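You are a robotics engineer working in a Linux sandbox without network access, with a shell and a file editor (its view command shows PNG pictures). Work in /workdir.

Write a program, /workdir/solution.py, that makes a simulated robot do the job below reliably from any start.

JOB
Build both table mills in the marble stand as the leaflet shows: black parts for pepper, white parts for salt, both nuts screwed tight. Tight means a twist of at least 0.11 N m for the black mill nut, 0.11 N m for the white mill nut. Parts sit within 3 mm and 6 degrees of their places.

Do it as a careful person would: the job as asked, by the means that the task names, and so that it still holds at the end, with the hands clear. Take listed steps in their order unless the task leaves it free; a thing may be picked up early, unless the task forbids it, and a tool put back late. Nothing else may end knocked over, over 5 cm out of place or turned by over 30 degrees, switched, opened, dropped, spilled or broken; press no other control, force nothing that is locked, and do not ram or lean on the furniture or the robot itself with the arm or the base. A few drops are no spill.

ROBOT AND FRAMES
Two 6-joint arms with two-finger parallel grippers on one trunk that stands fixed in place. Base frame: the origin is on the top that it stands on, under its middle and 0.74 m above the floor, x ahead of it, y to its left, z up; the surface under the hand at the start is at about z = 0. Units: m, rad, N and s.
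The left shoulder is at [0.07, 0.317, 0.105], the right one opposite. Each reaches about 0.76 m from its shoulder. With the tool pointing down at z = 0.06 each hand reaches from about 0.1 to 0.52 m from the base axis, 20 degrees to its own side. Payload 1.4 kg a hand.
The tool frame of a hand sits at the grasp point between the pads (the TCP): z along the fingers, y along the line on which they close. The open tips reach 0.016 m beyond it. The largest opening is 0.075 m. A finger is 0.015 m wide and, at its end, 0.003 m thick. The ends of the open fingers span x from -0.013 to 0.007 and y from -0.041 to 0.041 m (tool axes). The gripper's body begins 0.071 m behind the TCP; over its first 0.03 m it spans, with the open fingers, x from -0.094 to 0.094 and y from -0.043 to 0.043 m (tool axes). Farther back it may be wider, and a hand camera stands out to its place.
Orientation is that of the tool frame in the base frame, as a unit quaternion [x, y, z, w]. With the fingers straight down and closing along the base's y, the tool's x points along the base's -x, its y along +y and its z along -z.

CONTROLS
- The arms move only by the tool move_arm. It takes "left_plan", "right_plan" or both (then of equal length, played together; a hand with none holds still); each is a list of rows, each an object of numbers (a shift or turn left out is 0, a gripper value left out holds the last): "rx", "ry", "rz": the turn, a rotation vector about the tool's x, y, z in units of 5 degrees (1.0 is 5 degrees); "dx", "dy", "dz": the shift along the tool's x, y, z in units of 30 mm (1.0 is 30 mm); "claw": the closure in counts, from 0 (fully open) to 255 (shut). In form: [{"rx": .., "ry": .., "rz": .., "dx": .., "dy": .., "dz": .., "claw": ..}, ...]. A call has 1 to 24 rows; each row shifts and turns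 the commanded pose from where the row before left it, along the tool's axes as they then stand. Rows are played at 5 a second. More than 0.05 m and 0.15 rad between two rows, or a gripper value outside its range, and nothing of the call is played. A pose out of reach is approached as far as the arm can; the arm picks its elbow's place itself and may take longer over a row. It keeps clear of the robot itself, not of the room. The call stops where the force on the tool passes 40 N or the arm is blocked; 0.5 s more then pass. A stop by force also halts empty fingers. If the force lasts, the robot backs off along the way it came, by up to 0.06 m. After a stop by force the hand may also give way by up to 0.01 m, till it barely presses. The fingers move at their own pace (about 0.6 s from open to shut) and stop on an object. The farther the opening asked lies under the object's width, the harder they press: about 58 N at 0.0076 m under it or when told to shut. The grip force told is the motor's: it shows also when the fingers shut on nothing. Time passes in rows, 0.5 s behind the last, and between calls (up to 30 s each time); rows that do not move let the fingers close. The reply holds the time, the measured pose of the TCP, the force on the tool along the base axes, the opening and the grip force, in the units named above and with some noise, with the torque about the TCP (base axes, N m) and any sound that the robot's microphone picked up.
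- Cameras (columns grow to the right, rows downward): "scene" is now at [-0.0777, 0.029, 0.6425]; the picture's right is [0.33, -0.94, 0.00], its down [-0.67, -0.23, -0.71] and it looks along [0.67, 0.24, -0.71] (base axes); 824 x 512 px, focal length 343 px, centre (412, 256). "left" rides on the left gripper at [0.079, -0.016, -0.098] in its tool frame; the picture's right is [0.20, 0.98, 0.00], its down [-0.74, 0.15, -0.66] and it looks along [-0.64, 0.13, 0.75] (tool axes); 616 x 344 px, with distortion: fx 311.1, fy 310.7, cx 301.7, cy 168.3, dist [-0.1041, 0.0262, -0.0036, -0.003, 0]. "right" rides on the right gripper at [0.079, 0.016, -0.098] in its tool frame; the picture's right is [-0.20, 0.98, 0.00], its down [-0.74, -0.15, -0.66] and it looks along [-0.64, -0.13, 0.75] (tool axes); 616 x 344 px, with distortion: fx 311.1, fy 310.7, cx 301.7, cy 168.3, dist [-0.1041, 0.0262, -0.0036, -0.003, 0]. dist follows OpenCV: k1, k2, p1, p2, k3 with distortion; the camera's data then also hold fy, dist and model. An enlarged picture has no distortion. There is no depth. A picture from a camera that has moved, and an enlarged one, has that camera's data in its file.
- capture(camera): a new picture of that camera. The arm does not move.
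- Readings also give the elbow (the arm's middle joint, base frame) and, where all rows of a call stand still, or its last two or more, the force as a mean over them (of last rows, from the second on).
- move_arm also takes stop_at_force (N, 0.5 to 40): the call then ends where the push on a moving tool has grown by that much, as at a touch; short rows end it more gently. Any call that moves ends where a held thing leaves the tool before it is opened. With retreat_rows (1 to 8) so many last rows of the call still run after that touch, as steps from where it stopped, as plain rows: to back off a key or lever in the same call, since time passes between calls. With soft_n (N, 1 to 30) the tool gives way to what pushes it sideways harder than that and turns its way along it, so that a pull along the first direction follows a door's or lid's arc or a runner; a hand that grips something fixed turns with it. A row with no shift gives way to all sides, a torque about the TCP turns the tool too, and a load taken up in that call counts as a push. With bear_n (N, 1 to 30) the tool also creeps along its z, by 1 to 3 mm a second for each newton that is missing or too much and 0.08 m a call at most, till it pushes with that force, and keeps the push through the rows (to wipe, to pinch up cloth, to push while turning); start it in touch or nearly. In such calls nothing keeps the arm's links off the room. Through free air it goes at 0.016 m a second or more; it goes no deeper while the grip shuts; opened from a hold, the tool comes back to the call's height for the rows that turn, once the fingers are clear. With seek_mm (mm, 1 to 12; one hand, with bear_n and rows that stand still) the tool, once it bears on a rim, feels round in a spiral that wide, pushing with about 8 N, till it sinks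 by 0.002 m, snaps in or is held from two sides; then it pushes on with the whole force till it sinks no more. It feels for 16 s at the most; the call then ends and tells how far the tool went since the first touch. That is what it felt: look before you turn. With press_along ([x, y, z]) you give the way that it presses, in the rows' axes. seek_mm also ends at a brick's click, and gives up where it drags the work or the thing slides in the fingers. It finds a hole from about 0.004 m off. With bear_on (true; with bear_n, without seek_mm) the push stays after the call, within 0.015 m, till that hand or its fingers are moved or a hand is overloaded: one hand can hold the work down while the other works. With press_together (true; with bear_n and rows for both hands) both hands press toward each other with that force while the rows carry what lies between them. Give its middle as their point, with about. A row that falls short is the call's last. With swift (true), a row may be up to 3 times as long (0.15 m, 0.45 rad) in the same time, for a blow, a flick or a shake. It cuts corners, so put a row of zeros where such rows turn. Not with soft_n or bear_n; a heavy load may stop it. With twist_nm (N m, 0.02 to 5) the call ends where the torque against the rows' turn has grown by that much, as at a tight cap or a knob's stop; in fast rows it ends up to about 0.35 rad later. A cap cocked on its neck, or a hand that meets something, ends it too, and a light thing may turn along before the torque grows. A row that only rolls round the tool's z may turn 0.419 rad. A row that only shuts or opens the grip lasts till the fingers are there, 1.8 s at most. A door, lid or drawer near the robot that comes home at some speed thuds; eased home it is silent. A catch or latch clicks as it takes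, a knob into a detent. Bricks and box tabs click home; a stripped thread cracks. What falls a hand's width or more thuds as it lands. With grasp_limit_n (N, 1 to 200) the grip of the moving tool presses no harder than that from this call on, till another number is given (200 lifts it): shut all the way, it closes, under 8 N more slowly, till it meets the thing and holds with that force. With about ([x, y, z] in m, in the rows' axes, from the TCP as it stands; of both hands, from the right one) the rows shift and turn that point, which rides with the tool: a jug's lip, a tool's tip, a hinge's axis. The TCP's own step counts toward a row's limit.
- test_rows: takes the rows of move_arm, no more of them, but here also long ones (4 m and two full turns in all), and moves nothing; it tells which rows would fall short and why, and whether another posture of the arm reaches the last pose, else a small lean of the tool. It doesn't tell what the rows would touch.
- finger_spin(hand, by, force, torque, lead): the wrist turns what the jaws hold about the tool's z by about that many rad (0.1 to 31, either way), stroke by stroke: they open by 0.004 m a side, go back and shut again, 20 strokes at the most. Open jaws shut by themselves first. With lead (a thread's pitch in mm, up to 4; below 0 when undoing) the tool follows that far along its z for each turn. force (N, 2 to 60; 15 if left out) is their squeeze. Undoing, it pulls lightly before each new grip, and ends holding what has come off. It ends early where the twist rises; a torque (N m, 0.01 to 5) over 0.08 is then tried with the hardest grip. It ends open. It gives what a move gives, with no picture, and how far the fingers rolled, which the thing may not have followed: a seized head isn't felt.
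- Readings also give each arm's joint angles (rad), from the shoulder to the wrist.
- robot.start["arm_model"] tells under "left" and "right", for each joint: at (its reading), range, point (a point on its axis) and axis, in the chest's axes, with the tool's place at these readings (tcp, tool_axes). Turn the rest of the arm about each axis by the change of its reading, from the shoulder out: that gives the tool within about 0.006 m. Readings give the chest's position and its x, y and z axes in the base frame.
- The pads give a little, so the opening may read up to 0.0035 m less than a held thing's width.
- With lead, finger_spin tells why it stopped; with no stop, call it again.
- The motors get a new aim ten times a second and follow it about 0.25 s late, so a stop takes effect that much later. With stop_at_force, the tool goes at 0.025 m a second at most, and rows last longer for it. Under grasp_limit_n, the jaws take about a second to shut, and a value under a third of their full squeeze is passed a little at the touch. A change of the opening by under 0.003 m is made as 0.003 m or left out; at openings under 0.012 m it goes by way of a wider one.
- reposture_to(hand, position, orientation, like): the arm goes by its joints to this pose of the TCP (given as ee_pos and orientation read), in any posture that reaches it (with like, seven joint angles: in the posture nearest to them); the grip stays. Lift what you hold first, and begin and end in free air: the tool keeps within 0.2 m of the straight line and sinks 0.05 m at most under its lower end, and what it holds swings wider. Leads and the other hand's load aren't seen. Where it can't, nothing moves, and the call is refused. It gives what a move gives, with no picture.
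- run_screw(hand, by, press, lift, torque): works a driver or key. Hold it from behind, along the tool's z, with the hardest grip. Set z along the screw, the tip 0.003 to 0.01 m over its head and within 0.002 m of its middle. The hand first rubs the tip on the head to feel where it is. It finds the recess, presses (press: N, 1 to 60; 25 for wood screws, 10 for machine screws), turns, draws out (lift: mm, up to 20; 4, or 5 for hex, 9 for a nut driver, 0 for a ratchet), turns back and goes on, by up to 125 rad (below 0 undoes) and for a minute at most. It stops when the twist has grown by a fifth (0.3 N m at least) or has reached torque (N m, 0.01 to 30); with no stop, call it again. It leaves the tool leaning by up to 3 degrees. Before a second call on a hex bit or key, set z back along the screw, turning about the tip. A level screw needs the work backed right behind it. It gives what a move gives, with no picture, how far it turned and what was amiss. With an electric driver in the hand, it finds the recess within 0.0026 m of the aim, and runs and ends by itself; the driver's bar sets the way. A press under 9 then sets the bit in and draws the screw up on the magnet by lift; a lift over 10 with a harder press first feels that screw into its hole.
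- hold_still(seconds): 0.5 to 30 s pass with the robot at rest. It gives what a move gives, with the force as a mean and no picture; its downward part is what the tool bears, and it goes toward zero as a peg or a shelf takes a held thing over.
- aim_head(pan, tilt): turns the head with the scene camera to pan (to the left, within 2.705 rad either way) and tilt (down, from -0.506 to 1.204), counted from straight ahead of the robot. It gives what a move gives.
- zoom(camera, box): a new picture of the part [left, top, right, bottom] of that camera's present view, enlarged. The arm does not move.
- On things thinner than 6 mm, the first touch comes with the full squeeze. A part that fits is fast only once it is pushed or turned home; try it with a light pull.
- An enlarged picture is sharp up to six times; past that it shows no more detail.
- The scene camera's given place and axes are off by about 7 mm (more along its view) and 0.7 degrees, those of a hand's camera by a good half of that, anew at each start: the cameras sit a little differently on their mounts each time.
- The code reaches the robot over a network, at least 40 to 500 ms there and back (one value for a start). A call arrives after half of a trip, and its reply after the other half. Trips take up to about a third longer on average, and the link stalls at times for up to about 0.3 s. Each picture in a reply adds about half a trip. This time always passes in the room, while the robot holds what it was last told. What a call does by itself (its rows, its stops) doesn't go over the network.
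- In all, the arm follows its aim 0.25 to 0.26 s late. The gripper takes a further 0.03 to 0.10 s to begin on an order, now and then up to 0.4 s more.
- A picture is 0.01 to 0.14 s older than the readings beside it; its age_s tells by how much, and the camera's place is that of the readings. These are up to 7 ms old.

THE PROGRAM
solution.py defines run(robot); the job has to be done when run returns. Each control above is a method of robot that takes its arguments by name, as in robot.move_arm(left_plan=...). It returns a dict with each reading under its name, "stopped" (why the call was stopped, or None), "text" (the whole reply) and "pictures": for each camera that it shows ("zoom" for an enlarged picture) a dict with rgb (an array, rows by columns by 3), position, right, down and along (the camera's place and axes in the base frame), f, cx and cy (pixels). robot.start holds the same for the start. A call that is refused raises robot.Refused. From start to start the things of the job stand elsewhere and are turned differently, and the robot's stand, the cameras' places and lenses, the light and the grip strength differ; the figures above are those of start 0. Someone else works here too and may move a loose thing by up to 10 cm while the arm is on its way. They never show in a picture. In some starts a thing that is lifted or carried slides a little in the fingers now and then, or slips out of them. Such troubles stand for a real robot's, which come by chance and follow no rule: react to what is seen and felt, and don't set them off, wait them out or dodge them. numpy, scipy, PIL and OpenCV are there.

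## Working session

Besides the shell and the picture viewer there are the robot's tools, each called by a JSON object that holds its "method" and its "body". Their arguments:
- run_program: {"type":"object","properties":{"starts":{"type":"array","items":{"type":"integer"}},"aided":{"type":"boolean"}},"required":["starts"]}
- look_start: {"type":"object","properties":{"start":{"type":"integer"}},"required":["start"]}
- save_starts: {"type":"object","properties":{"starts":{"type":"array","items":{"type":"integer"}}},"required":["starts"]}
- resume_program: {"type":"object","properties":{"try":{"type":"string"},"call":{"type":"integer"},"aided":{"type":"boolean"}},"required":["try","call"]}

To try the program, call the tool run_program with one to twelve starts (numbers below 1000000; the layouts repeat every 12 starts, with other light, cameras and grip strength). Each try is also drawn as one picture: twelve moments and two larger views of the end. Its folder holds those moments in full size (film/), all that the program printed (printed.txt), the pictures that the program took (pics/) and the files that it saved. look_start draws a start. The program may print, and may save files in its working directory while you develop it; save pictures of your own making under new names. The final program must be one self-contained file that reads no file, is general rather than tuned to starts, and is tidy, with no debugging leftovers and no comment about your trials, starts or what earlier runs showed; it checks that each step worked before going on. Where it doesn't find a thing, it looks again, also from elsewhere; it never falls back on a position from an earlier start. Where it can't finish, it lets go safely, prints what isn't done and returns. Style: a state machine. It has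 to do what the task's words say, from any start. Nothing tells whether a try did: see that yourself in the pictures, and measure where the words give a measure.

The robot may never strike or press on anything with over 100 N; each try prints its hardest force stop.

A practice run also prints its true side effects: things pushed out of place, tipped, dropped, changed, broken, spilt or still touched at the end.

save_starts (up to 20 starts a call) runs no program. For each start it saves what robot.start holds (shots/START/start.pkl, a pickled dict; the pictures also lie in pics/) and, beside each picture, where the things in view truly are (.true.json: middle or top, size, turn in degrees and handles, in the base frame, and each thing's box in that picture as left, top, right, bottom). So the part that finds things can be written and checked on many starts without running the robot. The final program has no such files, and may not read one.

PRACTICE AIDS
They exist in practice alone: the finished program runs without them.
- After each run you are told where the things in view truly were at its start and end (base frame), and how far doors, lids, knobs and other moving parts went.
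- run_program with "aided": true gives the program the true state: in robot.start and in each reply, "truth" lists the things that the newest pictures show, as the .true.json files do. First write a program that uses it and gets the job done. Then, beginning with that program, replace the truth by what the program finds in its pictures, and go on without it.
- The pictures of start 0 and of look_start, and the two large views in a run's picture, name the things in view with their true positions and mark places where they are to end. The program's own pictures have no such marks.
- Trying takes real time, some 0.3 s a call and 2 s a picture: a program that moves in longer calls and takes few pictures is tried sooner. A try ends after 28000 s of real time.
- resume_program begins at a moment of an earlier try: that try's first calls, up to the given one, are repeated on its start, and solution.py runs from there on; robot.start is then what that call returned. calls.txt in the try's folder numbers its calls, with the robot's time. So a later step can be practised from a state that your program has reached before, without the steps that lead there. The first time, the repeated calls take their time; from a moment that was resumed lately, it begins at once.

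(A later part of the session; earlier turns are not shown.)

```bash
cd /workdir/dev; cat p1_base.py p2_vision.py
```

```text
"""Builds a pepper mill and a salt mill in their marble stand.

The left hand assembles. The right hand fetches what the left cannot reach and lends its camera
for a view from the side. Lengths are in m and angles in rad, unless a name or a note says mm.
"""
import contextlib
import copy
import itertools
import re

import cv2
import numpy as np
from scipy import ndimage
from scipy.linalg import block_diag
from scipy.sparse.csgraph import shortest_path
from scipy.spatial import ConvexHull
from scipy.spatial.distance import cdist
from scipy.spatial.transform import Rotation

MM = 0.001
UP = np.array([0.0, 0.0, 1.0])


class Trouble(Exception):
    """A step did not work; the state machine decides what is tried next."""


# ---------------------------------------------------------------------------------- geometry

def vec(*values):
    return np.array(values, float)


def norm(v):
    return np.sqrt(np.einsum("...i,...i", v, v))


def unit(v):
    return v / np.maximum(norm(v), 1e-12)[..., None]


def wrap(angle):
    return (angle + np.pi) % (2 * np.pi) - np.pi


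def level(angle):
    """The level direction with this bearing."""
    return vec(np.cos(angle), np.sin(angle), 0.0)


def bearing(v):
    return np.arctan2(v[..., 1], v[..., 0])


def at_height(point, z):
    return vec(point[0], point[1], z)


def grid(*ranges):
    return [values.ravel() for values in np.meshgrid(*ranges, indexing="ij")]


def rot(rotvec):
    return Rotation.from_rotvec(rotvec).as_matrix()


def rotvec_of(matrix):
    return Rotation.from_matrix(matrix).as_rotvec()


def angle_between(a, b):
    return np.arctan2(norm(np.cross(a, b)), np.sum(a * b, axis=-1))


def turn_onto(a, b):
    """The shortest turn that takes direction a to direction b, as a rotation vector."""
    axis = np.cross(a, b)
    if norm(axis) < 1e-9:
        axis = np.cross(a, vec(0.6, 0.8, 0.0))
    return unit(axis) * angle_between(a, b)


def lopsided(way, along, across):
    """An ellipsoid, as a matrix, that reaches `along` this way and `across` all others."""
    return across * np.eye(3) + (along - across) * np.outer(unit(way), unit(way))


class Pose:
    """A place p and axes R (as columns)."""

    def __init__(self, p, R=None):
        self.p = np.array(p, float)
        self.R = np.eye(3) if R is None else np.array(R, float)

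    @staticmethod
    def along(p, axis):
        return Pose(p, rot(turn_onto(UP, axis)))

    @property
    def axis(self):
        return self.R[:, 2]

    def point(self, local):
        return np.asarray(local) @ self.R.T + self.p

    def local(self, points):
        return (np.asarray(points) - self.p) @ self.R

    def on_axis(self, height):
        return self.p + self.axis * height

    def __mul__(self, other):
        return Pose(self.point(other.p), self.R @ other.R)

    def inverse(self):
        return Pose(-self.p @ self.R, self.R.T)

    def shifted(self, shift):
        return Pose(self.p + shift, self.R)

    def turned(self, rotvec, about):
        R = rot(rotvec)
        return Pose(about + R @ (self.p - about), R @ self.R)


ORIGIN = Pose(np.zeros(3))


# ---------------------------------------------------------------------------------- pictures

class View:
    """An undistorted picture with its camera."""

    BINS = 8
    CHANNELS = np.float32([[0.33, 0.34, 0.33], [0.7, 0.0, -0.7], [-0.4, 0.8, -0.4]])

    def __init__(self, picture):
        self.rgb = np.asarray(picture["rgb"], np.float32)
        self.size = vec(self.rgb.shape[1], self.rgb.shape[0])
        self.eye = np.array(picture["position"], float)
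        self.axes = np.array([picture[k] for k in ("right", "down", "along")], float)
        self.f = float(picture["f"])
        self.centre = vec(picture["cx"], picture["cy"]) - 0.5
        self._cache = {}

    def project(self, points):
        c = (np.asarray(points) - self.eye) @ self.axes.T
        return self.centre + self.f * c[..., :2] / np.maximum(c[..., 2:], 1e-3)

    def depth(self, points):
        return (np.asarray(points) - self.eye) @ self.axes[2]

    def ray(self, pixels):
        xy = (np.asarray(pixels) - self.centre) / self.f
        return xy @ self.axes[:2] + self.axes[2]

    def on_plane(self, pixels, z=0.0):
        ray = self.ray(pixels)
        return self.eye + ray * (z - self.eye[2]) / np.minimum(ray[..., 2:], -1e-3)

    def holds(self, pixels, border=3):
        return np.all((pixels > border) & (pixels < self.size - 1 - border), axis=-1)

    @staticmethod
    def sample(image, pixels):
        """The image's values at pixels of any array shape."""
        flat = np.asarray(pixels, np.float32).reshape(-1, 2)
        grid = np.zeros((len(flat) // 1024 + 1, 1024, 2), np.float32)
        grid.reshape(-1, 2)[:len(flat)] = flat
        values = cv2.remap(image, grid, None, cv2.INTER_LINEAR, borderMode=cv2.BORDER_REPLICATE)
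        return values.reshape((-1,) + image.shape[2:])[:len(flat)].reshape(pixels.shape[:-1] + image.shape[2:])

    def slopes(self, blur):
        """Slopes of brightness and colour along columns and rows, in units of the picture's grain."""
        if ("slopes", blur) not in self._cache:
            smooth = cv2.GaussianBlur(cv2.transform(self.rgb, self.CHANNELS), (0, 0), blur)
            gx, gy = (cv2.Sobel(smooth, cv2.CV_32F, *order, ksize=1, scale=0.5) for order in ((1, 0), (0, 1)))
            grain = np.percentile(np.abs(gx[::7, ::7]), 40, axis=(0, 1)) * 1.9
            scale = np.diag(1 / np.maximum(grain, 0.3 / blur))
            self._cache["slopes", blur] = cv2.transform(gx, scale), cv2.transform(gy, scale)
        return self._cache["slopes", blur]

    @staticmethod
    def edge_worth(across, along):
        """0 to 1: how surely slopes across and along a line mean an edge on that line."""
        strength = np.maximum(norm(across) - 0.8 * norm(along), 0.0)
        return strength ** 2 / (strength ** 2 + 9.0)

    def edge_maps(self):
        """For each direction of the normal, a half-size map of the edges' worth."""
        if "maps" not in self._cache:
            gx, gy = (g[::2, ::2].copy() for g in self.slopes(1.6))
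            angles = np.float32(np.arange(self.BINS) * np.pi / self.BINS)
            worth = [self.edge_worth(gx * c + gy * s, gy * c - gx * s).astype(np.float32)
                     for c, s in zip(np.cos(angles), np.sin(angles))]
            self._cache["maps"] = [cv2.GaussianBlur(w, (0, 0), 0.7) for w in worth]
        return self._cache["maps"]

    def detail(self):
        """A map, from 0 to 3, of fine detail; seen from near, the wood has none."""
        if "detail" not in self._cache:
            fine, coarse = (cv2.GaussianBlur(self.rgb.mean(axis=2), (0, 0), blur) for blur in (0.9, 2.0))
            self._cache["detail"] = np.clip(np.abs(fine - coarse) / (np.percentile(np.abs(fine - coarse), 60) + 1e-3) - 3, 0, 3)
        return self._cache["detail"]

    def edge_profiles(self, pixels, normals, offsets, blur):
        """The worth of an edge at each offset along each normal."""
        tangents = normals[:, ::-1] * (-1, 1)
        spots = (pixels[:, None, None] + normals[:, None, None] * offsets[None, :, None, None]
                 + tangents[:, None, None] * vec(-2.5, 0.0, 2.5)[None, None, :, None])
        gx, gy = (self.sample(g, spots).mean(axis=2) for g in self.slopes(blur))
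        nx, ny = normals[:, :1, None], normals[:, 1:, None]
        across, along = gx * nx + gy * ny, gy * nx - gx * ny
        return self.edge_worth(across, along), norm(across)


# ---------------------------------------------------------------------------------- shapes

def circle(x, y, z, radius):
    return [(x + radius * np.cos(t), y + radius * np.sin(t), z) for t in np.linspace(0, 2 * np.pi, 41)]


class Turned:
    """A solid of revolution about its z. Its outlines are lists of (radius, height) in mm.

    `walls` give a silhouette, `rims` show as circles; each ends with a weight, below 0 where no edge should be. `section` is a
    list of polygons of the solid, for what it hides. `drums` (radius, bottom, top) enclose it.
    The band `face` (bottom, top, radius) shows its colour.
    """

    CELL = 0.25 * MM

    def __init__(self, section, walls, rims, drums=None, face=None, reversible=False):
        self.section, self.walls, self.rims, self.reversible = section, walls, rims, reversible
        self.radius, self.height = np.vstack(section).max(axis=0) * MM
        self.drums = drums or [(self.radius / MM, 0, self.height / MM)]
        self.face = vec(*face) * MM if face else vec(0.3 * self.height, 0.97 * self.height, 0.85 * self.radius)
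        self.hulls = np.array([circle(0, 0, z0, r)[::2] + circle(0, 0, z1, r)[::2] for r, z0, z1 in self.drums]) * MM
        self.corners = self.hulls.reshape(-1, 3)
        solid = np.zeros((int(self.height / self.CELL) + 4, int(self.radius / self.CELL) + 4), np.uint8)
        for polygon in section:
            cv2.fillPoly(solid, [np.round(np.array(polygon) * MM / self.CELL + (0, 1)).astype(np.int32)], 1)
        self.solid = cv2.erode(solid, np.ones((5, 5), np.uint8)) > 0

    def topped(self, other, lift):
        """This solid with another one on its axis, `lift` higher."""
        dz = lift / MM
        return Turned(self.section + [[(r, z + dz) for r, z in polygon] for polygon in other.section],
                      self.walls + [(r0, z0 + dz, r1, z1 + dz, w) for r0, z0, r1, z1, w in other.walls],
                      self.rims + [(r, z + dz, w) for r, z, w in other.rims],
                      self.drums + [(r, z0 + dz, z1 + dz) for r, z0, z1 in other.drums])

    def width_at(self, height):
        return 2 * MM * min(self.drums, key=lambda drum: max(drum[1] - height / MM, height / MM - drum[2]))[0]

    def gap(self, pose, points):
        """How far the points lie outside."""
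        local = pose.local(points)
        r, z0, z1 = np.transpose(self.drums) * MM
        out, z = norm(local[..., None, :2]) - r, local[..., 2:]
        over = np.maximum(z0 - z, z - z1)
        return (np.hypot(np.maximum(out, 0), np.maximum(over, 0)) + np.minimum(np.maximum(out, over), 0)).min(axis=-1)

    def hides(self, pose, points, eye):
        """Which of the points this solid hides from the eye."""
        start = pose.local(points)
        ray = unit(pose.local(eye) - start)
        flat = np.maximum(norm(ray[:, :2]), 1e-3)
        nearest = -np.sum(start[:, :2] * ray[:, :2], axis=1) / flat ** 2
        inside = np.sqrt(np.maximum(self.radius ** 2 - norm(start[:, :2] + ray[:, :2] * nearest[:, None]) ** 2, 0)) / flat
        ends = np.sort((vec(0, self.height) - start[:, 2:]) / (ray[:, 2:] + 1e-9), axis=1)
        enters = np.maximum(np.maximum(nearest - inside, ends[:, 0]), 0)
        leaves = np.minimum(np.minimum(nearest + inside, ends[:, 1]), norm(pose.local(eye) - start))
        steps = np.linspace(enters, np.maximum(leaves, enters), 64, axis=1)
        x, y, z = (start[:, k, None] + ray[:, k, None] * steps for k in range(3))
        column = np.minimum(np.sqrt(x * x + y * y) / self.CELL, self.solid.shape[1] - 1)
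        row = np.clip(z / self.CELL + 1.5, 0, self.solid.shape[0] - 1)
        return self.solid[row.astype(int), column.astype(int)].any(axis=1)

    def edges(self, pose, eye, spacing):
        """Points on the edges that the eye sees, with their directions and weights."""
        seen_from = pose.local(eye)
        distance, facing = np.hypot(*seen_from[:2]) + 1e-9, bearing(seen_from)
        lines = []
        for r, z, weight in self.rims:
            t = np.linspace(0, 2 * np.pi, max(12, int(2 * np.pi * r * MM / spacing)), endpoint=False)
            c, s = np.cos(t), np.sin(t)
            lines.append((np.c_[r * c, r * s, z + 0 * t] * MM, np.c_[-s, c, 0 * t], weight))
        for r0, z0, r1, z1, weight in self.walls:
            cosine = (r0 * MM + (r1 - r0) / (z1 - z0) * (seen_from[2] - z0 * MM)) / distance
            if abs(cosine) < 1:
                count = max(2, int(abs(z1 - z0) * MM / spacing))
                t = (np.arange(count)[:, None] + 0.5) / count
                for side in (-1, 1):
                    out = level(facing + side * np.arccos(cosine))
                    a, b = (out * r0 + UP * z0) * MM, (out * r1 + UP * z1) * MM
                    lines.append((a + (b - a) * t, unit(b - a) + 0 * t, weight))
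        return visible_edges(self, pose, eye, lines)


def drum(radius, height):
    return Turned([[(0, 0), (radius, 0), (radius, height), (0, height)]], [], [])


def visible_edges(shape, pose, eye, lines):
    points = pose.point(np.vstack([line[0] for line in lines]))
    tangents = np.vstack([line[1] for line in lines]) @ pose.R.T
    weights = np.concatenate([np.full(len(line[0]), line[2]) for line in lines])
    shown = ~shape.hides(pose, points, eye)
    return points[shown], tangents[shown], weights[shown]


class Block:
    """A convex solid, given by its corners, with `lines` (corners, weight) that show as edges; all in mm."""

    def __init__(self, corners, lines=()):
        self.corners = np.array(corners, float) * MM
        self.hulls = self.corners[None]
        self.lines = [(np.array(line, float) * MM, weight) for line, weight in lines]
        self.planes = np.unique(ConvexHull(self.corners).equations.round(6), axis=0)
        self.radius, self.height = norm(self.corners[:, :2]).max(), self.corners[:, 2].max()

    @staticmethod
    def slab(length, width, height, lines=()):
        ring = [(x * length / 2, y * width / 2) for x, y in ((-1, -1), (1, -1), (1, 1), (-1, 1), (-1, -1))]
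        top, foot = ([(x, y, z) for x, y in ring] for z in (height, 0))
        return Block(top + foot, [(top, 1.0), (foot, 0.3), *lines])

    def gap(self, pose, points):
        """How far the points lie outside, at the least."""
        return (pose.local(points) @ self.planes[:, :3].T + self.planes[:, 3]).max(axis=-1)

    def hides(self, pose, points, eye):
        start = pose.local(points)
        outside = start @ self.planes[:, :3].T + self.planes[:, 3] + 0.2 * MM
        closing = (pose.local(eye) - start) @ self.planes[:, :3].T
        crossing = -outside / np.where(np.abs(closing) < 1e-12, 1e-12, closing)
        enters = np.where(closing < 0, crossing, 0.0).max(axis=1)
        leaves = np.where(closing >= 0, crossing, 1.0).min(axis=1)
        return enters < leaves

    def edges(self, pose, eye, spacing):
        lines = []
        for corners, weight in self.lines:
            for a, b in zip(corners, corners[1:]):
                count = max(1, int(norm(b - a) / spacing))
                t = (np.arange(count)[:, None] + 0.5) / count
                lines.append((a + (b - a) * t, unit(b - a) + 0 * t, weight))
        return visible_edges(self, pose, eye, lines)


class Balls:
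    """A solid made of balls."""

    AROUND = unit(np.array([way for way in itertools.product((-1.0, 0.0, 1.0), repeat=3) if any(way)]))

    def __init__(self, centres, radii):
        self.centres, self.radii = centres, radii
        self.hulls = centres[:, None] + radii[:, None, None] * self.AROUND
< truncated lines 360-369 >
...(toward - share[..., None] * ray[:, None]) < radii).any(axis=1)

    def hides(self, pose, points, eye):
        return self.cover(self.centres, self.radii, pose.local(points), pose.local(eye))


class Group:
    """Several (shape, pose) pairs as one rigid shape, for fitting; it counts as having the first one's size."""

    def __init__(self, members):
        self.members, self.radius, self.height = members, members[0][0].radius, members[0][0].height
        self.corners = np.vstack([pose.point(shape.corners) for shape, pose in members])

    def edges(self, pose, eye, spacing):
        members, found = [(shape, pose * place) for shape, place in self.members], []
        for shape, place in members:
            edges = shape.edges(place, eye, spacing)
            for other, where in members:
                if where is not place and other.height > 0.02:
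                    shown = ~other.hides(where, edges[0], eye)
                    edges = [values[shown] for values in edges]
            found.append(edges)
        return [np.concatenate(values) for values in zip(*found)]


def fingertips(opening):
    """The outlines of both fingertips as the hand's own camera sees them, in the tool's frame."""
    back = [(6, 2.9, 15.5), (6.6, 3.8, 9.6), (7.2, 4.5, 2.6), (8, 5.1, -5.4), (8, 8.4, -17.4)]
    pad = [(5.4, 0.15, 15), (-4.5, 0.15, 15), (-13.3, 0.15, 4.6), (-26, 0.15, -11.4)]
    lines = [([(x, side * (opening / MM / 2 + y), z) for x, y, z in line], 1.0)
             for side in (-1, 1) for line in (back, pad)]
    return Block(PALM.corners / MM, lines)


def finger(side):
    """One finger as two blocks, in the tool's frame but with its pad on y = 0; the first has its outlines."""
    end = [(-36, -18, 7), (-13.3, 4.6, 4.5), (-5.3, 15.8, 3), (5.8, 15.8, 3), (7.2, 2.6, 4.5), (8.2, -18, 8.5)]
    root = [(8.5, -18, 9), (-38, -18, 7), (9, -45, 30), (-95, -50, 20), (9, -70, 30), (-95, -70, 20)]
    faces = [[[(x, side * thickness * outer, z) for x, z, thickness in piece] for outer in (0, 1)] for piece in (end, root)]
    return [Block(faces[0][0] + faces[0][1], [(face, 1.0) for face in faces[0]]), Block(faces[1][0] + faces[1][1])]


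FINGERS = {side: finger(side) for side in (-1, 1)}
PALM = Block(list(itertools.product((-95, 12), (-45, 45), (-85, -60))))


def finger_pair(near, opening):
    """The outlines of both fingers' ends, in the tool's frame, as they look from the side `near`."""
    lines = [(line / MM + (0, side * opening / MM / 2, 0), weight) for side in (near, -near) for line, weight in FINGERS[side][0].lines]
    return Block(np.vstack([line for line, _ in lines[:2]]), lines[:3])


# The inner ends of the plates that the arms stand on, in the base frame.
PLATES = Block([(x, y, z) for x in (24, 96) for y in (-300, 300) for z in (0, 2)],
               [([(x, side * y, 2) for x, y in ((24, 265), (24, 205), (29, 200), (91, 200), (96, 205), (96, 250))], 1.0)
                for side in (-1, 1)]
               + [(circle(x, y, 2, 3)[::5], 1.0) for x in (40, 80) for y in (-250, -210, 210, 250)])
# The stand's wells lie along its x; its labels lie toward -y.
WELLS = [vec(x, 0.008, 0.012) for x in (-0.055, 0.055)]
LABELS = [vec(x, -0.037, 0.026) for x in (-0.055, 0.055)]
STAND = Block.slab(210, 100, 26, [(circle(x, 8, 26, 29.3), 1.5) for x in (-55, 55)])
PEGS = [vec(x, 0.0, 0.009) for x in (-0.081, -0.027, 0.027, 0.081)]
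BOARD = Block.slab(210, 44, 9)
PEG = Block.slab(5, 5, 11)
SHAPES = {
    "jar": Turned(
        [[(0, 0), (25, 0), (28, 4), (25.7, 88), (25.5, 90), (20.8, 90), (20.8, 100), (19.8, 102), (17.7, 102),
          (17.5, 96), (3, 96), (3, 146.5), (1.8, 148), (0, 148)]],
        [(27.6, 6, 25.4, 84, 0.3), (20.8, 91, 20.7, 100, 1), (3, 97, 3, 139, 1), (2.75, 140, 2.75, 146.3, 2)],
        [(25.5, 90, 1), (25.6, 87.8, 0.4), (19.8, 102, 0.7), (17.7, 102, 0.7), (20.8, 90, 0.3), (17.5, 96, 0.3),
         (27, 1, 0.3), (1.9, 148, 1)],
        [(28, 0, 90), (21, 90, 102), (3, 102, 148)], (90, 102, 19.5)),
    "spring": Turned(
        [[(4.8, 0), (6.3, 0), (6.3, 16), (4.8, 16)]],
        [(6.2, 1, 6.2, 15, 1)],
        [(6.15, 0.5, 1), (6.15, 15.5, 1), (4.72, 15.8, 0.7), (4.72, 0.2, 0.7)], reversible=True),
    "ring": Turned(
        [[(13, 0), (16.3, 0), (17, 23), (16.3, 24), (13, 24)]],
        [(16.75, 1, 16.9, 23, 1)],
        [(16.6, 0.4, 1), (16.9, 23.4, 1), (13, 24, 1), (13, 0, 1)], reversible=True),
    "cone": Turned(
        [[(3.6, 0), (8.2, 0), (11.7, 10), (11.7, 19), (9, 20), (3.6, 20)]],
        [(8.65, 0.5, 11.8, 10, 1), (11.8, 10, 11.8, 18.5, 1)],
        [(8.35, 0, 1), (11.8, 10, 0.3), (11.75, 19, 0.7), (3.65, 20, 1.5), (3.65, 0, 1.5)]),
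    "crown": Turned(
        [[(22, 0), (25.7, 0), (27, 48), (25.6, 50), (3.7, 50), (3.7, 44), (22, 44)]],
        [(25.7, 1, 27, 47, 1)],
        [(25.5, 0.3, 0.5), (25.7, 50, 1), (26.9, 48, 0.3), (3.7, 50, 3), (22, 0, 0.5)], face=(46, 50, 18)),
    "nut": Turned(
        [[(0, 12), (3.2, 12), (3.2, 0), (12.3, 0), (13, 1), (13, 14.5), (11, 17), (0, 17)]],
        [(13.05, 1, 13.05, 14.5, 1)],
        [(12.6, 0.4, 1), (13.05, 14.5, 0.3), (11.05, 17, 1), (3.2, 0, 1.5)]),
}
JAR_BODY = drum(28, 90).topped(drum(21, 12), 0.09)
# Seen from the side, any coil of a spring might pass for its end: the end has no edges below it.
SPRING_END = Turned(SHAPES["spring"].section, [(6.2, 0.3, 6.2, 15, 1)],
                    [(6.15, 0.1, 1), (6.15, 1.5, 1), (6.15, 15.5, 1), (4.72, 15.8, 0.7), (6.15, -1.7, -0.4), (6.15, -3.3, -0.4)])
SEATS = {"jar": 0.0, "spring": 0.096, "ring": 0.096, "cone": 0.112, "crown": 0.090, "nut": 0.140}


# ---------------------------------------------------------------------------------- fitting

class Fit:
    """Lays a shape's edges onto those of a picture, starting from a guessed pose.

    `spread` (m) and `tilt` (rad) tell how far off the guess may be: each is one size, one for each
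    base axis, or an ellipsoid. `screens` are (shape, pose) pairs that may stand in front. `span`
    limits the edges that count to these heights of the shape. It tilts about its middle, or about
    the height `pivot`.
    """

    def __init__(self, view, shape, guess, spread, tilt=0.05, screens=(), span=None, pivot=None):
        self.view, self.shape, self.guess, self.span = view, shape, guess, span
        outline = shape.edges(guess, view.eye, shape.radius / 3)[0]
        outline = np.vstack([outline, guess.point(shape.corners[::3] * (1.05, 1.05, 1.0))])
        self.screens = [(solid, place) for solid, place in screens if solid.hides(place, outline, view.eye).any()]
        height = np.mean(span) if span else max(shape.height, 0) / 2
        self.pivot_height = height if pivot is None else pivot
        self.pivot, middle = guess.on_axis(self.pivot_height), guess.on_axis(height)
        self.pose, self.score, self.share, self.whole_weight = guess, 0.0, 0.0, 1.0
        self.scale = view.f / max(view.depth(middle), 0.02)
        self.spacing = np.clip(shape.radius * self.scale / 14, 2, 6) / self.scale
        spread, tilt = (size if np.ndim(size) == 2 else np.eye(3) * size for size in (spread, tilt))
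        self.prior = np.linalg.inv(block_diag(spread @ spread, tilt @ tilt))
        sight = unit(middle - view.eye)
        self.deeper = sight / np.sqrt(sight @ self.prior[:3, :3] @ sight)
        to_pixels = self.scale * (view.axes[:2] - np.outer((view.project(middle) - view.centre) / view.f, view.axes[2]))
        self.scatter = to_pixels @ spread @ spread @ to_pixels.T

    def edges(self, pose):
        points, tangents, weights = self.shape.edges(pose, self.view.eye, self.spacing)
        keep = np.ones(len(points), bool)
        if self.span:
            heights = pose.local(points)[:, 2]
            keep &= (heights >= self.span[0]) & (heights <= self.span[1])
        self.whole_weight = weights[keep].clip(0).sum()
        for shape, place in self.screens:
            keep &= ~shape.hides(place, points, self.view.eye)
        return points[keep], tangents[keep], weights[keep]

    def in_picture(self, points, tangents):
        pixels = self.view.project(points)
        run = unit(self.view.project(points + tangents * 1e-4) - pixels)
        return pixels, run[:, ::-1] * (1, -1)

    def starts(self, guess, count):
        """The likeliest shifts of a guess across the line of sight."""
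        points, tangents, weights = self.edges(guess)
        reach = int(np.clip(1.25 * np.sqrt(self.scatter.diagonal().max()), 2, 130))
        pixels, normals = self.in_picture(points, tangents)
        bins = np.round(bearing(normals) / np.pi * View.BINS).astype(int) % View.BINS
        maps = [np.pad(m, 2 * reach + 1, constant_values=0.12) for m in self.view.edge_maps()]
        total = np.zeros((2 * reach + 1,) * 2, np.float32)
        near = self.view.holds(pixels, -2 * reach + 2)
        for (x, y), k, weight in zip(np.round(pixels[near] / 2).astype(int) + reach + 1, bins[near], weights[near]):
            total += np.float32(weight) * maps[k][y:y + 2 * reach + 1, x:x + 2 * reach + 1]
        shifts = 2.0 * np.stack(np.meshgrid(*[np.arange(-reach, reach + 1)] * 2), axis=-1)
        total = total / max(weights[near].clip(0).sum(), 1e-6) - 0.006 * np.sum(shifts @ np.linalg.inv(self.scatter) * shifts, axis=-1)
        rows, columns = np.nonzero(total == ndimage.maximum_filter(total, 5))
        best = np.argsort(-total[rows, columns])[:count]
        return [guess.shifted(shifts[rows[i], columns[i]] @ self.view.axes[:2] / self.scale) for i in best]

    def error(self, pose):
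        return np.r_[pose.on_axis(self.pivot_height) - self.pivot, rotvec_of(pose.R @ self.guess.R.T)]

    def refine(self, pose, slacks=(5, 4, 3, 2.2, 1.6, 1.2, 1.0, 1.0)):
        """Draws the edges, round by round, to the picture's edges within a shrinking slack (px)."""
        for round_number, slack in enumerate(slacks):
            if round_number % 3 == 0:
                points, tangents, weights = self.edges(pose)
                local, runs = pose.local(points), tangents @ pose.R
            points = pose.point(local)
            pixels, normals = self.in_picture(points, runs @ pose.R.T)
            offsets = np.linspace(-2.5, 2.5, 21) * slack
            worth, strength = self.view.edge_profiles(pixels, normals, offsets, 1.6 if slack > 2 else 1.1)
            crest = (strength / (ndimage.maximum_filter1d(strength, int(8 / slack) * 2 + 1, axis=1) + 1e-6)) ** 6
            belief = worth * crest * np.exp(-0.5 * (offsets / slack) ** 2)
            mass = belief.sum(axis=1) + 1e-9
            misses = belief @ offsets / mass
            trust = belief.max(axis=1)
            trust = weights.clip(0) * self.view.holds(pixels) * trust / (trust + 0.15) / (6 * (slack ** 2 + 0.5))
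            pivot = pose.on_axis(self.pivot_height)
            pull = (self.view.f * normals @ self.view.axes[:2]
                    - np.sum(normals * (pixels - self.view.centre), axis=1)[:, None] * self.view.axes[2])
            pull /= self.view.depth(points)[:, None]
            J = np.c_[pull, np.cross(points - pivot, pull)]
            step = np.linalg.solve(J.T @ (J * trust[:, None]) + self.prior,
                                   1.3 * J.T @ (trust * misses) - self.prior @ self.error(pose))
            pose = pose.turned(step[3:], pivot).shifted(step[:3])
        return pose

    def rate(self, pose):
        """The share of the edges that the picture bears out, and the share that is in view."""
        points, tangents, weights = self.edges(pose)
        pixels, normals = self.in_picture(points, tangents)
        shown = self.view.holds(pixels)
        weight = weights[shown].clip(0).sum()
        if np.sum(weights[shown] > 0) < 8:
            return 0.0, 0.0
        worth, strength = self.view.edge_profiles(pixels, normals, np.arange(-4.0, 5.0), 1.1)
        worth = worth[:, 3:6].max(axis=1) * (strength[:, 3:6].max(axis=1) / (strength.max(axis=1) + 1e-6)) ** 2
        return max(worth[shown] @ weights[shown] / weight, 0.0), weight / self.whole_weight

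    @property
    def evidence(self):
        """The score, raised for a shape that explains much: for choosing among shapes."""
        return self.score * min(1.0, 0.4 + self.share) + 0.06 * np.log(self.score * self.share * self.whole_weight * self.spacing / 0.1 + 1e-3)

    def detail(self):
        """The picture's fine detail, pixel by pixel, inside the shape's outline."""
        inside = np.zeros(self.view.rgb.shape[:2], np.uint8)
        outline = cv2.convexHull(np.round(self.view.project(self.pose.point(self.shape.corners))).astype(np.int32))
        cv2.polylines(cv2.fillConvexPoly(inside, outline, 1), [outline], True, 1, 5)
        return np.r_[self.view.detail()[inside > 0], 0.0]

    def skin(self):
        """Points of the shape's upper part that the picture shows."""
        low, high, radius = self.shape.face
        points = self.pose.point([p for z in np.linspace(low, high, 5) for p in circle(0, 0, z, radius)[::2]])
        for shape, place in self.screens:
            points = points[~shape.hides(place, points, self.view.eye)]
        return points if len(points) else self.pose.p[None]

    def paleness(self):
        """How bright the shape is in blue, against what lies around it."""
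        around = self.pose.on_axis(self.shape.height / 4) + circle(0, 0, 0, self.shape.radius + 0.025)
        own, other = (self.view.sample(self.view.rgb, self.view.project(points))[:, 2] for points in (self.skin(), around))
        return np.percentile(own, 70) / (np.percentile(other, 60) + 1)

    def run(self, tries=3):
        """Searches and refines; with no tries, only refines the guess."""
        points = self.edges(self.guess)[0]
        if len(points) < 8:
            return self
        growth = np.ptp(self.view.project(points + self.deeper) - self.view.project(points), axis=0).max()
        guesses = [self.guess.shifted(k * self.deeper) for k in ((0, -1.3, 1.3) if growth > 8 else (0,))]
        best = -np.inf
        for start in [start for guess in guesses for start in self.starts(guess, tries)] or [self.guess]:
            pose = self.refine(start)
            score, share = self.rate(pose)
            error = self.error(pose)
            merit = score * share ** 0.3 - 0.004 * error @ self.prior @ error
            if merit > best:
                best, self.pose, self.score, self.share = merit, pose, score, share
        return self



def rough_fit(view, shape, guess, screens, height=0.0):
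    """Fits a large shape, around this height of it, for a camera that errs most in where it points."""
    middle = guess.on_axis(height)
    sight, fits = middle - view.eye, []
    spread = lopsided(sight, 0.008, 0.006 + 0.04 * norm(sight))
    for roll in (0.0, -0.045, 0.045):
        if not any(fit.score > 0.7 for fit in fits):
            fits.append(Fit(view, shape, guess.turned(unit(sight) * roll, middle), spread, 0.05, screens, pivot=height).run(4))
    return max(fits, key=lambda fit: fit.score)
```

```bash
cd /workdir/dev; cat p4_world.py p5_survey.py
```

```text
# ---------------------------------------------------------------------------------- the world

COLOURS = ("black", "white")
STEPS = ("jar", "spring", "ring", "cone", "crown", "nut")       # the leaflet's order
STEEL = ("spring", "crown")                                     # these fit either mill


class Thing:
    """A part of a mill; its pose has its origin in the middle of the part's underside."""

    def __init__(self, kind, colour, pose, score=1.0):
        self.kind, self.colour, self.pose, self.score = kind, "steel" if kind in STEEL else colour, pose, score
        self.shape, self.tries = SHAPES[kind], 0
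        self.rough = False      # whether it was only seen from afar by a hand's camera that had no bearings
        self.shunned = []       # the tool's axes in the grasps that were tried on it
        self.sightings = {}     # by arm: its pose in that arm's readings
        self.opening = min(2 * self.shape.radius + 0.02, WIDEST)

    def __str__(self):
        return f"{self.colour} {self.kind}"

    @property
    def middle(self):
        return self.pose.on_axis(self.shape.height / 2)

    @property
    def upright(self):
        return self.pose.axis[2] > 0.7

    @property
    def lying(self):
        return abs(self.pose.axis[2]) <= 0.7

    @property
    def rest_height(self):
        """How high its middle is over what it rests on."""
        return self.shape.radius if self.lying else self.shape.height / 2

    def hidden(self, screens, eye):
        points = self.pose.point(self.shape.corners[::4])
        return np.any([shape.hides(pose, points, eye) for shape, pose in screens if pose is not self.pose], axis=0).mean() > 0.3

    def among(self, things):
        return any(self.kind == other.kind and norm(self.middle - other.middle) < 0.02 + self.shape.radius for other in things)


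class Mill:
    """One mill as far as it is built."""

    def __init__(self, colour):
        self.colour, self.well = colour, None
        self.checked, self.tight = True, False  # whether its last part was seen to sit right; whether its nut is tight
        self.parts, self.shapes = [], []        # with each part, the shape of all up to it

    def __str__(self):
        return "pepper mill" if self.colour == "black" else "salt mill"

    @property
    def shape(self):
        return self.shapes[-1]

    def add(self, kind):
        self.shapes.append(self.shape.topped(SHAPES[kind], SEATS[kind]) if self.parts else SHAPES[kind])
        self.parts.append(kind)
        self.checked = False

    def remove(self):
        del self.parts[-1], self.shapes[-1]
        self.checked = True

    def needs(self):
        """The (kind, colour) of the parts that are still to come, in their order."""
        return [(kind, "steel" if kind in STEEL else self.colour) for kind in STEPS[len(self.parts):]]


class World:
    """What is known of the table, as (shape, pose) pairs and Things."""

    FEET = [(Block.slab(72, 200, 12), Pose((0.06, y, 0))) for y in (-0.3, 0.3)] + [(drum(54, 30), Pose((0.01, 0, 0)))]
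    TURRETS = [(drum(42, 140), Pose((0.065, y, 0))) for y in (-0.3, 0.3)]
    MAST = (drum(38, 700), ORIGIN)
    # The robot keeps its hands out of these, which lie over its arms' plates.
    KEEP_OUT = [(Balls(np.linspace(-0.072, 0.072, 9)[:, None] * vec(0, 1, 0), np.full(9, 0.039)), Pose((0.06, y, 0.041)))
                for y in (-0.3, 0.3)]

    def __init__(self):
        self.room, self.clutter, self.loose = [], [], []
        self.stand = self.board = None
        self.mills = [Mill(colour) for colour in COLOURS]

    def fixtures(self, without=()):
        solids = self.FEET + self.room + [(STAND, self.stand)] * bool(self.stand and STAND not in without)
        return solids + [(mill.shape, Pose(mill.well)) for mill in self.mills if mill.parts and mill not in without]

    def furniture(self):
        """What stands fixed and may hide things."""
        return self.TURRETS + self.fixtures()

    def pegs(self):
        return [(PEG, self.board * Pose(peg)) for peg in PEGS] if self.board else []

    def solids(self, without=()):
        """What a hand has to keep clear of."""
        solids = self.fixtures(without) + self.clutter + self.pegs() + self.KEEP_OUT + [self.MAST]
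        solids += [(BOARD, self.board)] * bool(self.board and BOARD not in without)
        return solids + [(thing.shape, thing.pose) for thing in self.loose if thing not in without]

    def landmarks(self):
        """The solids whose edges are known."""
        solids = self.furniture() + [(PLATES, ORIGIN)] + [(BOARD, self.board)] * bool(self.board)
        solids = [(shape, pose) for shape, pose in solids if (shape.lines if isinstance(shape, Block) else shape.rims)]
        return solids[::-1] + [(thing.shape, thing.pose) for thing in self.loose if not thing.rough]

    def replace(self, old, new):
        """Notes a part that a hand has seen or put down, as resting squarely on what is under it."""
        axis = unit(new.pose.axis * (vec(1, 1, 0) if new.lying else UP))
        axis = axis * (-1 if new.shape.reversible and axis[2] < 0 else 1)
        middle = at_height(new.middle, self.floor(new.middle) + new.rest_height)
        new.pose = Pose.along(middle - axis * new.shape.height / 2, axis)
        new.tries, new.shunned, new.sightings = (old.tries, old.shunned, {}) if old else (0, [], {})
        self.loose = [thing for thing in self.loose if thing is not old] + [new]

    def floor(self, point):
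        """The height of what a part would stand on here."""
        slabs = [(shape, pose) for shape, pose in ((STAND, self.stand), (BOARD, self.board)) if pose]
        return max((shape.height for shape, pose in slabs if shape.gap(pose, at_height(point, 0.004)) < 0), default=0.0)

    @staticmethod
    def within_reach(points):
        return (np.hypot(points[..., 0] - 0.06, np.abs(points[..., 1]) - 0.3) < 0.68) & (points[..., 0] > -0.03) & (norm(points[..., :2]) > 0.085)

    def wanted(self):
        """The (kind, colour) of each part that is not built in yet."""
        return [part for mill in self.mills for part in mill.needs()]


def less(wanted, things):
    """What remains of a list of (kind, colour) when these things are taken from it."""
    rest = list(wanted)
    for thing in things:
        if (thing.kind, thing.colour) in rest:
            rest.remove((thing.kind, thing.colour))
    return rest


def clearance(solids, centres, radii, most=0.04):
    """The least gap between any of the balls and any solid, up to `most`; balls lie along the last axis."""
    points = centres.reshape(-1, 3)
    radii = np.broadcast_to(radii, centres.shape[:-1]).ravel()
    gaps = np.full(len(points), most)
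    for shape, pose in solids:
        corners = pose.point(shape.corners)
        low, high = corners.min(axis=0) - most, corners.max(axis=0) + most
        near = np.arange(len(points))
        for k in (2, 1, 0):
            near = near[(points[near, k] + radii[near] > low[k]) & (points[near, k] - radii[near] < high[k])]
        if len(near):
            gaps[near] = np.minimum(gaps[near], shape.gap(pose, points[near]) - radii[near])
    return gaps.reshape(centres.shape[:-1]).min(axis=-1)

# ---------------------------------------------------------------------------------- the survey

class TopView(View):
    """A camera's whole view, laid flat on the table in cells of 1 mm, and what in it is not wood."""

    FAR, LEFT, ROWS, COLUMNS = 0.85, 0.85, 950, 1560

    def __init__(self, camera, tiles):
        size = camera.whole.size
        views = [camera.enlarge((vec(i, j) + 0.5) * size / tiles, tiles) for i in range(tiles) for j in range(tiles)]
        eye = views[0].eye
        super().__init__(dict(rgb=np.zeros((self.ROWS, self.COLUMNS, 3)), position=eye, f=eye[2] / MM,
                              right=(0, -1, 0), down=(-1, 0, 0), along=-UP,
                              cx=(self.LEFT - eye[1]) / MM, cy=(self.FAR - eye[0]) / MM))
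        self.x, self.y = self.FAR - (np.arange(self.ROWS) + 0.5) * MM, self.LEFT - (np.arange(self.COLUMNS) + 0.5) * MM
        self.seen = np.zeros((self.ROWS, self.COLUMNS), bool)
        cells = np.stack(np.broadcast_arrays(self.x[:, None], self.y, 0.0), axis=-1).astype(np.float32)
        for view in views:
            pixels = view.project(cells).astype(np.float32)
            inside = view.holds(pixels, -1.5)
            self.rgb[inside] = cv2.remap(view.rgb, pixels, None, cv2.INTER_LINEAR, borderMode=cv2.BORDER_REPLICATE)[inside]
            self.seen |= inside
        self.tell_from_wood()

    def tell_from_wood(self):
        smooth = cv2.GaussianBlur(self.rgb, (0, 0), 0.9) + 1.0
        few = smooth[::4, ::4][self.seen[::4, ::4] & (self.x[::4, None] < 0.6) & (np.abs(self.y[::4]) < 0.6)]
        warmth = few[:, 0] / few[:, 2]
        warm = few[(warmth > np.percentile(warmth, 55)) & (norm(few) > np.median(norm(few)))]
        self.wood = unit(np.median(unit(warm), axis=0)).astype(np.float32)
        light = smooth @ self.wood
        tint = norm(smooth - light[..., None] * self.wood) / np.maximum(light, 0.3 * np.median(norm(warm)))
        woody = ((tint < 0.04) & self.seen & (light > 0.3 * np.median(norm(warm))))[::4, ::4].astype(np.float32) + 1e-4
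        around = cv2.GaussianBlur(light[::4, ::4] * woody, (0, 0), 6) / cv2.GaussianBlur(woody, (0, 0), 6)
        self.light = light / cv2.resize(around, light.shape[::-1])
        self.green = smooth[..., 1] / smooth[..., 0] / (self.wood[1] / self.wood[0])
        self.red = self.seen & (self.green < 0.6) & (self.light > 0.3)
        self.foreign = self.seen * np.maximum(np.clip((tint - 0.035) / 0.07, 0, 1), np.clip((0.58 - self.light) / 0.2, 0, 1))

    def tones(self):
        return np.log(cv2.GaussianBlur(self.rgb, (0, 0), 1.2) + 8)

    def shade(self, points):
        return self.sample(self.rgb, self.project(points)).mean() + 1.0

    def shadow(self, solids, grow=0):
        """The cells that these solids cover."""
        mask = np.zeros(self.seen.shape, np.uint8)
        for shape, pose in solids:
            for corners in pose.point(shape.hulls) - self.eye + 0.005 * UP:
                low, high = corners[corners[:, 2] < 0][:, None], corners[corners[:, 2] >= 0]
                cut = low + (high - low) * low[..., 2:] / (low[..., 2:] - high[:, 2:])
                outline = self.project(np.vstack([low[:, 0], cut.reshape(-1, 3)]) + self.eye - 0.005 * UP)
                if len(outline):
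                    cv2.fillConvexPoly(mask, cv2.convexHull(np.round(outline).astype(np.int32)), 1)
        return cv2.dilate(mask, disc(grow)) > 0

    def blobs(self, image, sigma):
        """How much each cell is the middle of a bright round spot of about this size."""
        shrink = max(1, int(sigma / 3))
        small = cv2.GaussianBlur(image.astype(np.float32), (0, 0), sigma)[::shrink, ::shrink]
        xx, yy, xy = (cv2.Sobel(small, cv2.CV_32F, *order) / 4 for order in ((2, 0), (0, 2), (1, 1)))
        roundness = -(xx + yy) / 2 - np.hypot((xx - yy) / 2, xy)
        spread = np.float32([[1 / shrink, 0, 0], [0, 1 / shrink, 0]])
        return cv2.warpAffine(roundness, spread, image.shape[::-1], flags=cv2.INTER_LINEAR | cv2.WARP_INVERSE_MAP) * (sigma / shrink) ** 2

    def patches(self, mask, least):
        """The outlines, as points on the table, of the mask's patches of at least this many cells."""
        outlines = cv2.findContours(mask.astype(np.uint8), cv2.RETR_EXTERNAL, cv2.CHAIN_APPROX_NONE)[0]
        return [self.on_plane(outline[:, 0].astype(float)) for outline in outlines if cv2.contourArea(outline) >= least]


def disc(radius):
    return cv2.getStructuringElement(cv2.MORPH_ELLIPSE, (2 * radius + 1,) * 2)


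def opened(mask, kernel):
    return cv2.morphologyEx(mask.astype(np.uint8), cv2.MORPH_OPEN, kernel) > 0


def prism(outline, height, lines=()):
    return Block([(x / MM, y / MM, z) for x, y, *_ in outline for z in (0, height / MM)], lines), ORIGIN


def find_room(top):
    """The wall on the left, the wall ahead and the leaflets that lean before it."""
    x = np.arange(0.15, 0.6, 0.004)
    ys, slopes = np.arange(0.38, 0.84, MM), np.linspace(-0.04, 0.04, 9)
    lines = np.stack(np.broadcast_arrays(x, ys[:, None, None] + slopes[:, None] * (x - 0.35), 0.0), axis=-1)
    light = np.log(cv2.GaussianBlur(top.rgb.sum(axis=2), (0, 0), 1.5) + 10)
    inner, outer = (top.project(lines + (0, side * 0.004, 0)) for side in (-1, 1))
    step = np.median((top.sample(light, inner) - top.sample(light, outer)) * top.sample(np.float32(top.seen), outer), axis=-1)
    foot = lines[np.unravel_index(np.argmax(step), step.shape)]
    left, feet = (foot[:, 1].min(), [(foot[[0, -1]] / MM, 0.5)]) if step.max() > 0.1 else (top.LEFT, [])
    between = (top.y < left - 0.05) & (top.y > -0.4)
    walled = (top.foreign[:, between] > 0.4).mean(axis=1) > 0.9
    ahead = top.x[walled & (top.x > 0.4)].min(initial=top.FAR)
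    room = [prism([(x, y) for x in (-0.4, 1.2) for y in (left, 1.4)], 1.0, feet),
            prism([(x, y) for x in (ahead - 0.02, 1.4) for y in (-1.4, 1.4)], 1.0)]
    paper = (top.foreign > 0.4) & (top.x[:, None] < ahead) & (top.x[:, None] > 0.3) & (top.y < left)
    paper = opened(cv2.morphologyEx(paper.astype(np.uint8), cv2.MORPH_CLOSE, disc(2)), np.ones((140, 75), np.uint8))
    for outline in top.patches(paper, 0):
        if outline[:, 0].max() > ahead - 0.01:
            room.append(leaflet_on(outline))
    return room


def leaflet_on(outline):
    """A leaning leaflet whose foot is the longest straight stretch on the near side of this outline."""
    near = outline[outline[:, 0] < outline[:, 0].max() - 0.1]
    feet = [(np.round((near[:, 0] - slope * near[:, 1]) / 0.004), slope) for slope in np.linspace(-0.15, 0.15, 31)]
    rank, slope = max(feet, key=lambda foot: np.unique(foot[0], return_counts=True)[1].max())
    values, counts = np.unique(rank, return_counts=True)
    foot = values[np.argmax(counts)] * 0.004
    ys = near[np.abs(near[:, 0] - slope * near[:, 1] - foot) < 0.012, 1]
    ends = (ys.min() - (0.3 if ys.min() < -0.5 else 0.0), ys.max())
    corners = [(foot + slope * y + back, y, z) for y in ends for back, z in ((0, 0), (0.15, 0.265), (0.2, 0.265), (0.2, 0))]
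    return Block(np.array(corners) / MM, [(np.array(corners[::4]) / MM, 0.5)]), ORIGIN


def find_stand(top, world, arms):
    """Finds the marble stand, and which of its wells has the white label."""
    marble = opened((top.green > 1.2) & (top.light > 0.35) & top.seen & ~top.shadow(world.FEET + world.TURRETS + world.room + arms), disc(4))
    guesses = [world.stand] if world.stand else []
    for outline in top.patches(cv2.morphologyEx(marble.astype(np.uint8), cv2.MORPH_CLOSE, disc(8)), 5000):
        middle, sides, angle = cv2.minAreaRect(np.float32(outline[:, :2]))
        middle = at_height(top.on_plane(top.project(at_height(middle, 0)), 0.8 * STAND.height), 0)
        guesses += [Pose(middle, rot(UP * np.radians(angle + 90 * (sides[0] < sides[1]) + turn))) for turn in (0, 180)]
    letters, bare = (np.stack(grid(np.linspace(-0.024, 0.024, 48), ys, [0.0]), axis=1)
                     for ys in (np.linspace(-0.005, 0.005, 10), np.linspace(0.010, 0.013, 3)))
    built = [mill for mill in world.mills if mill.parts]
    found = []
    for guess in guesses:
        mills = [(mill.shape, Pose(guess.point(world.stand.local(mill.well)))) for mill in built]
        fit = Fit(top, STAND, guess, vec(0.008, 0.008, 0.0003), vec(0.002, 0.002, 0.06), mills + arms).run()
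        ink = [np.log(top.shade(fit.pose.point(label + letters)) / top.shade(fit.pose.point(label + bare))) for label in LABELS]
        if guess.R[:, 0] @ world.stand.R[:, 0] > 0 if built else min(ink) < -0.05 and max(ink) > 0.1:
            found.append((fit.score, fit.pose, ink))
    score, pose, ink = max(found, key=lambda entry: entry[0], default=(0.0, None, None))
    if score < 0.5:
        raise Trouble("the marble stand and its labels are not in sight")
    wells = [world.stand.local(mill.well) for mill in world.mills] if built else [WELLS[i] for i in np.argsort(ink)]
    world.stand = Pose(at_height(pose.p, 0), rot(UP * bearing(pose.R[:, 0])))
    for mill, well in zip(world.mills, wells):
        mill.well = world.stand.point(well)


def find_board(top, camera, hidden):
    """The pose of the wooden parts board, known by its row of pegs; None if there is none."""
    spots = np.clip(top.blobs(np.clip(1 - top.light, 0, 0.5), 2.5), 0, 0.08) * ~hidden
    spots = cv2.dilate(spots, disc(2))[::2, ::2]
    rows = []
    for angle in np.arange(0, np.pi, 0.035):
        shifts = [top.project(level(angle) * peg[0] + UP * 0.014) - top.project(UP * 0.014) for peg in PEGS]
        total = sum(np.roll(spots, np.round(-shift[::-1] / 2).astype(int), axis=(0, 1)) for shift in shifts)
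        rows.append((total.max(), angle, np.unravel_index(total.argmax(), total.shape)))
    for _, angle, (row, column) in sorted(rows, reverse=True)[:3]:
        guess = Pose(at_height(top.on_plane(vec(column, row) * 2, 0.014), 0), rot(UP * angle))
        view = camera.look(guess.point(BOARD.corners), 0.02)
        fit = Fit(view, BOARD, guess, vec(0.004, 0.004, 0.001), vec(0.003, 0.003, 0.04)).run()
        if fit.score > 0.5:
            return fit.pose
    return None


def colour_of(fit):
    return "white" if fit.paleness() > 1.1 else "black"


def stances(kind, lying):
    """The axes that a part may have on the table, each with the height of the part's middle."""
    shape = SHAPES[kind]
    either_way = shape.reversible
    if lying:
        return [(level(angle), shape.radius) for angle in np.arange(0, np.pi * (2 - either_way), np.pi / 6)]
    return [(axis, shape.height / 2) for axis in ([UP] if either_way or kind == "jar" else [UP, -UP])]


class Spot:
    """A round patch in a top view that may be a part."""

    KINDS = {19: ("jar", "crown"), 9: ("ring", "cone", "nut"), 4: ("spring",)}      # by the patch's size in cells

    def __init__(self, top, cell, size, floor, promise):
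        self.top, self.cell, self.size, self.floor, self.promise = top, cell, size, floor, promise
        self.index, self.view, self.best = (int(cell[1]), int(cell[0])), None, None

    def guesses(self, kind, lying):
        shape = SHAPES[kind]
        marks = {"jar": (0.092, 0.045), "crown": (0.05, 0.025)}.get(kind, (0.6 * shape.height,))
        for (axis, height), mark in itertools.product(stances(kind, lying), marks):
            point = self.top.on_plane(self.cell, self.floor + height + axis[2] * (mark - shape.height / 2))
            yield Pose.along(point - axis * mark, axis)

    def try_out(self, survey, kinds, lying):
        """Fits these kinds of part here, and keeps the best that is new to the survey."""
        camera, screens, slack = survey.camera, survey.screens, survey.slack
        reach = {4: 0.025, 9: 0.04, 19: 0.1}[self.size]
        for kind in set(kinds) & set(self.KINDS[self.size]):
            self.view = self.view or camera.look(self.top.on_plane(self.cell, self.floor + 0.5 * reach), reach)
            for guess in self.guesses(kind, lying):
                tilt = vec(0.05, 0.05, 0.2) if lying else slack
                spread = lopsided(guess.p - self.view.eye, 0.001 + 0.2 * slack, 0.002 + 0.0006 * self.size)
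                fit = Fit(self.view, SHAPES[kind], guess, spread, tilt, screens)
                thing = self.judge(kind, fit.run(1 if lying else 2))
                thing.score *= not thing.among(survey.things + survey.known) and survey.credible(thing)
                if self.best is None or thing.score > self.best.score:
                    self.best = thing

    def judge(self, kind, fit):
        """Weighs a fit by its edges and by whether the part's body differs from the wood."""
        back = [fit.pose.on_axis(t * fit.shape.height) + UP * fit.shape.radius / 2 for t in np.linspace(0.1, 0.9, 9)]
        mirrors = kind in STEEL and fit.pose.axis[2] < 0.7      # a steel face that is not turned up looks like the wood
        fill = self.top.sample(self.top.foreign, self.top.project(back if mirrors else fit.skin())).mean() / (0.25 if kind in STEEL else 0.55)
        thing = Thing(kind, colour_of(fit), fit.pose, fit.score * min(1.0, fill) * min(1.0, fit.share / 0.6))
        axis = unit(fit.pose.axis * (vec(1, 1, 0) if thing.lying else UP))
        middle = self.top.on_plane(self.top.project(thing.middle), self.floor + thing.rest_height)
        thing.pose = Pose.along(middle - axis * thing.shape.height / 2, axis)
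        thing.score -= 0.0 if thing.upright else 0.05
        return thing


class Survey:
    """Finds the loose parts in a camera's top view. `slack` (rad) tells how truly that camera is placed."""

    SURE, LIKELY = 0.72, 0.57

    def __init__(self, camera, top, world, screens, slack, credible):
        self.camera, self.top, self.world, self.slack, self.credible = camera, top, world, slack, credible
        self.screens = world.furniture() + screens
        self.hidden = top.shadow(self.screens) | ~top.seen
        self.other_job = ((ndimage.distance_transform_edt(~opened(top.red, disc(4))) < 10)
                          | (ndimage.distance_transform_edt(~opened(top.red, disc(25))) < 110)) & top.red.any()
        self.things, self.known = [], []

    def free(self):
        known = [(thing.shape, thing.pose) for thing in self.things] + self.world.pegs()
        return ~(self.hidden | self.top.shadow(known, 2))

    def covers(self, points):
        """Whether a small part at each of these points would have shown in full."""
        unseen = cv2.dilate(np.uint8(~self.free()), disc(18))
        return self.top.sample(np.float32(unseen), self.top.project(points)) < 0.5

    def spots(self, size):
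        """The round patches of this size that have wood around them and that nothing explains yet."""
        top, free = self.top, self.free()
        odd = top.foreign * free
        crowd = np.float32(top.foreign > 0.3) * (0.5 + 0.5 * np.float32(free))
        roundness = top.blobs(odd, size)
        peaks = (roundness == cv2.dilate(roundness, np.ones((3 * size,) * 2))) & (roundness > (0.05 if size < 9 else 0.11))
        around, spots = np.array(circle(0, 0, 0, 1))[:, :2], []
        for row, column in zip(*np.nonzero(peaks & free & ~self.other_job)):
            cell = vec(column, row)
            filled = np.mean([top.sample(odd, cell + around * size * reach) for reach in (0.4, 0.8, 1.2)])
            alone = 1 - np.mean(top.sample(crowd, cell + around * (2.3 * size + 6)))
            if filled > 0.5 and alone > (0.7 if size < 9 else 0.4) and self.world.within_reach(top.on_plane(cell)):
                spots.append(Spot(top, cell, size, self.world.floor(top.on_plane(cell, 0.015)), alone + filled))
        return sorted(spots, key=lambda spot: -spot.promise)[:16]

    def run(self, wanted):
        """Looks for the `wanted` parts: standing ones first, from large to small, then lying ones."""
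        doubtful = []
        for size, kinds in Spot.KINDS.items():
            for spot in self.spots(size):
                if any(kind in kinds for kind, _ in less(wanted, self.things)) and self.free()[spot.index]:
                    spot.try_out(self, kinds, False)
                    if spot.best.score > self.SURE:
                        self.things.append(spot.best)
                    else:
                        doubtful.append(spot)
        lacking = [kind for kind, _ in less(wanted, self.things)]
        for spot in doubtful:
            if self.free()[spot.index]:
                spot.try_out(self, lacking, True)
        for spot in sorted(doubtful, key=lambda spot: -spot.best.score - 0.3 * spot.promise):
            needed = (spot.best.kind, spot.best.colour) in less(wanted, self.things)
            near = norm(spot.best.middle - self.world.stand.p) < 0.7
            if needed and near and spot.best.score > self.LIKELY and self.free()[spot.index] and not spot.best.among(self.things):
                self.things.append(spot.best)
        return self.things

    def run_on_changes(self, wanted, earlier):
        """Looks again at what differs from `earlier` tones; this shows parts on the stand and against other things."""
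        again = copy.copy(self)
        again.top = copy.copy(self.top)
        again.top.foreign = self.top.foreign * np.clip((norm(self.top.tones() - earlier) - 0.25) / 0.35, 0, 1)
        again.hidden = self.top.shadow([(shape, pose) for shape, pose in self.screens if shape.corners[:, 2].max() > 0.03])
        again.run(wanted)

    def clutter(self, known):
        """Blocks that enclose whatever else is on the table; what is broad may also be tall."""
        rest = opened((self.top.foreign > 0.5) & self.free() & ~self.top.shadow(self.screens + [(thing.shape, thing.pose) for thing in known], 12), disc(5))
        broad = opened(rest, disc(36))
        return [prism(outline[::3], height) for mask, height in ((rest, 0.035), (broad, 0.21))
                for outline in self.top.patches(mask, 150) if self.world.within_reach(outline).any()]
```

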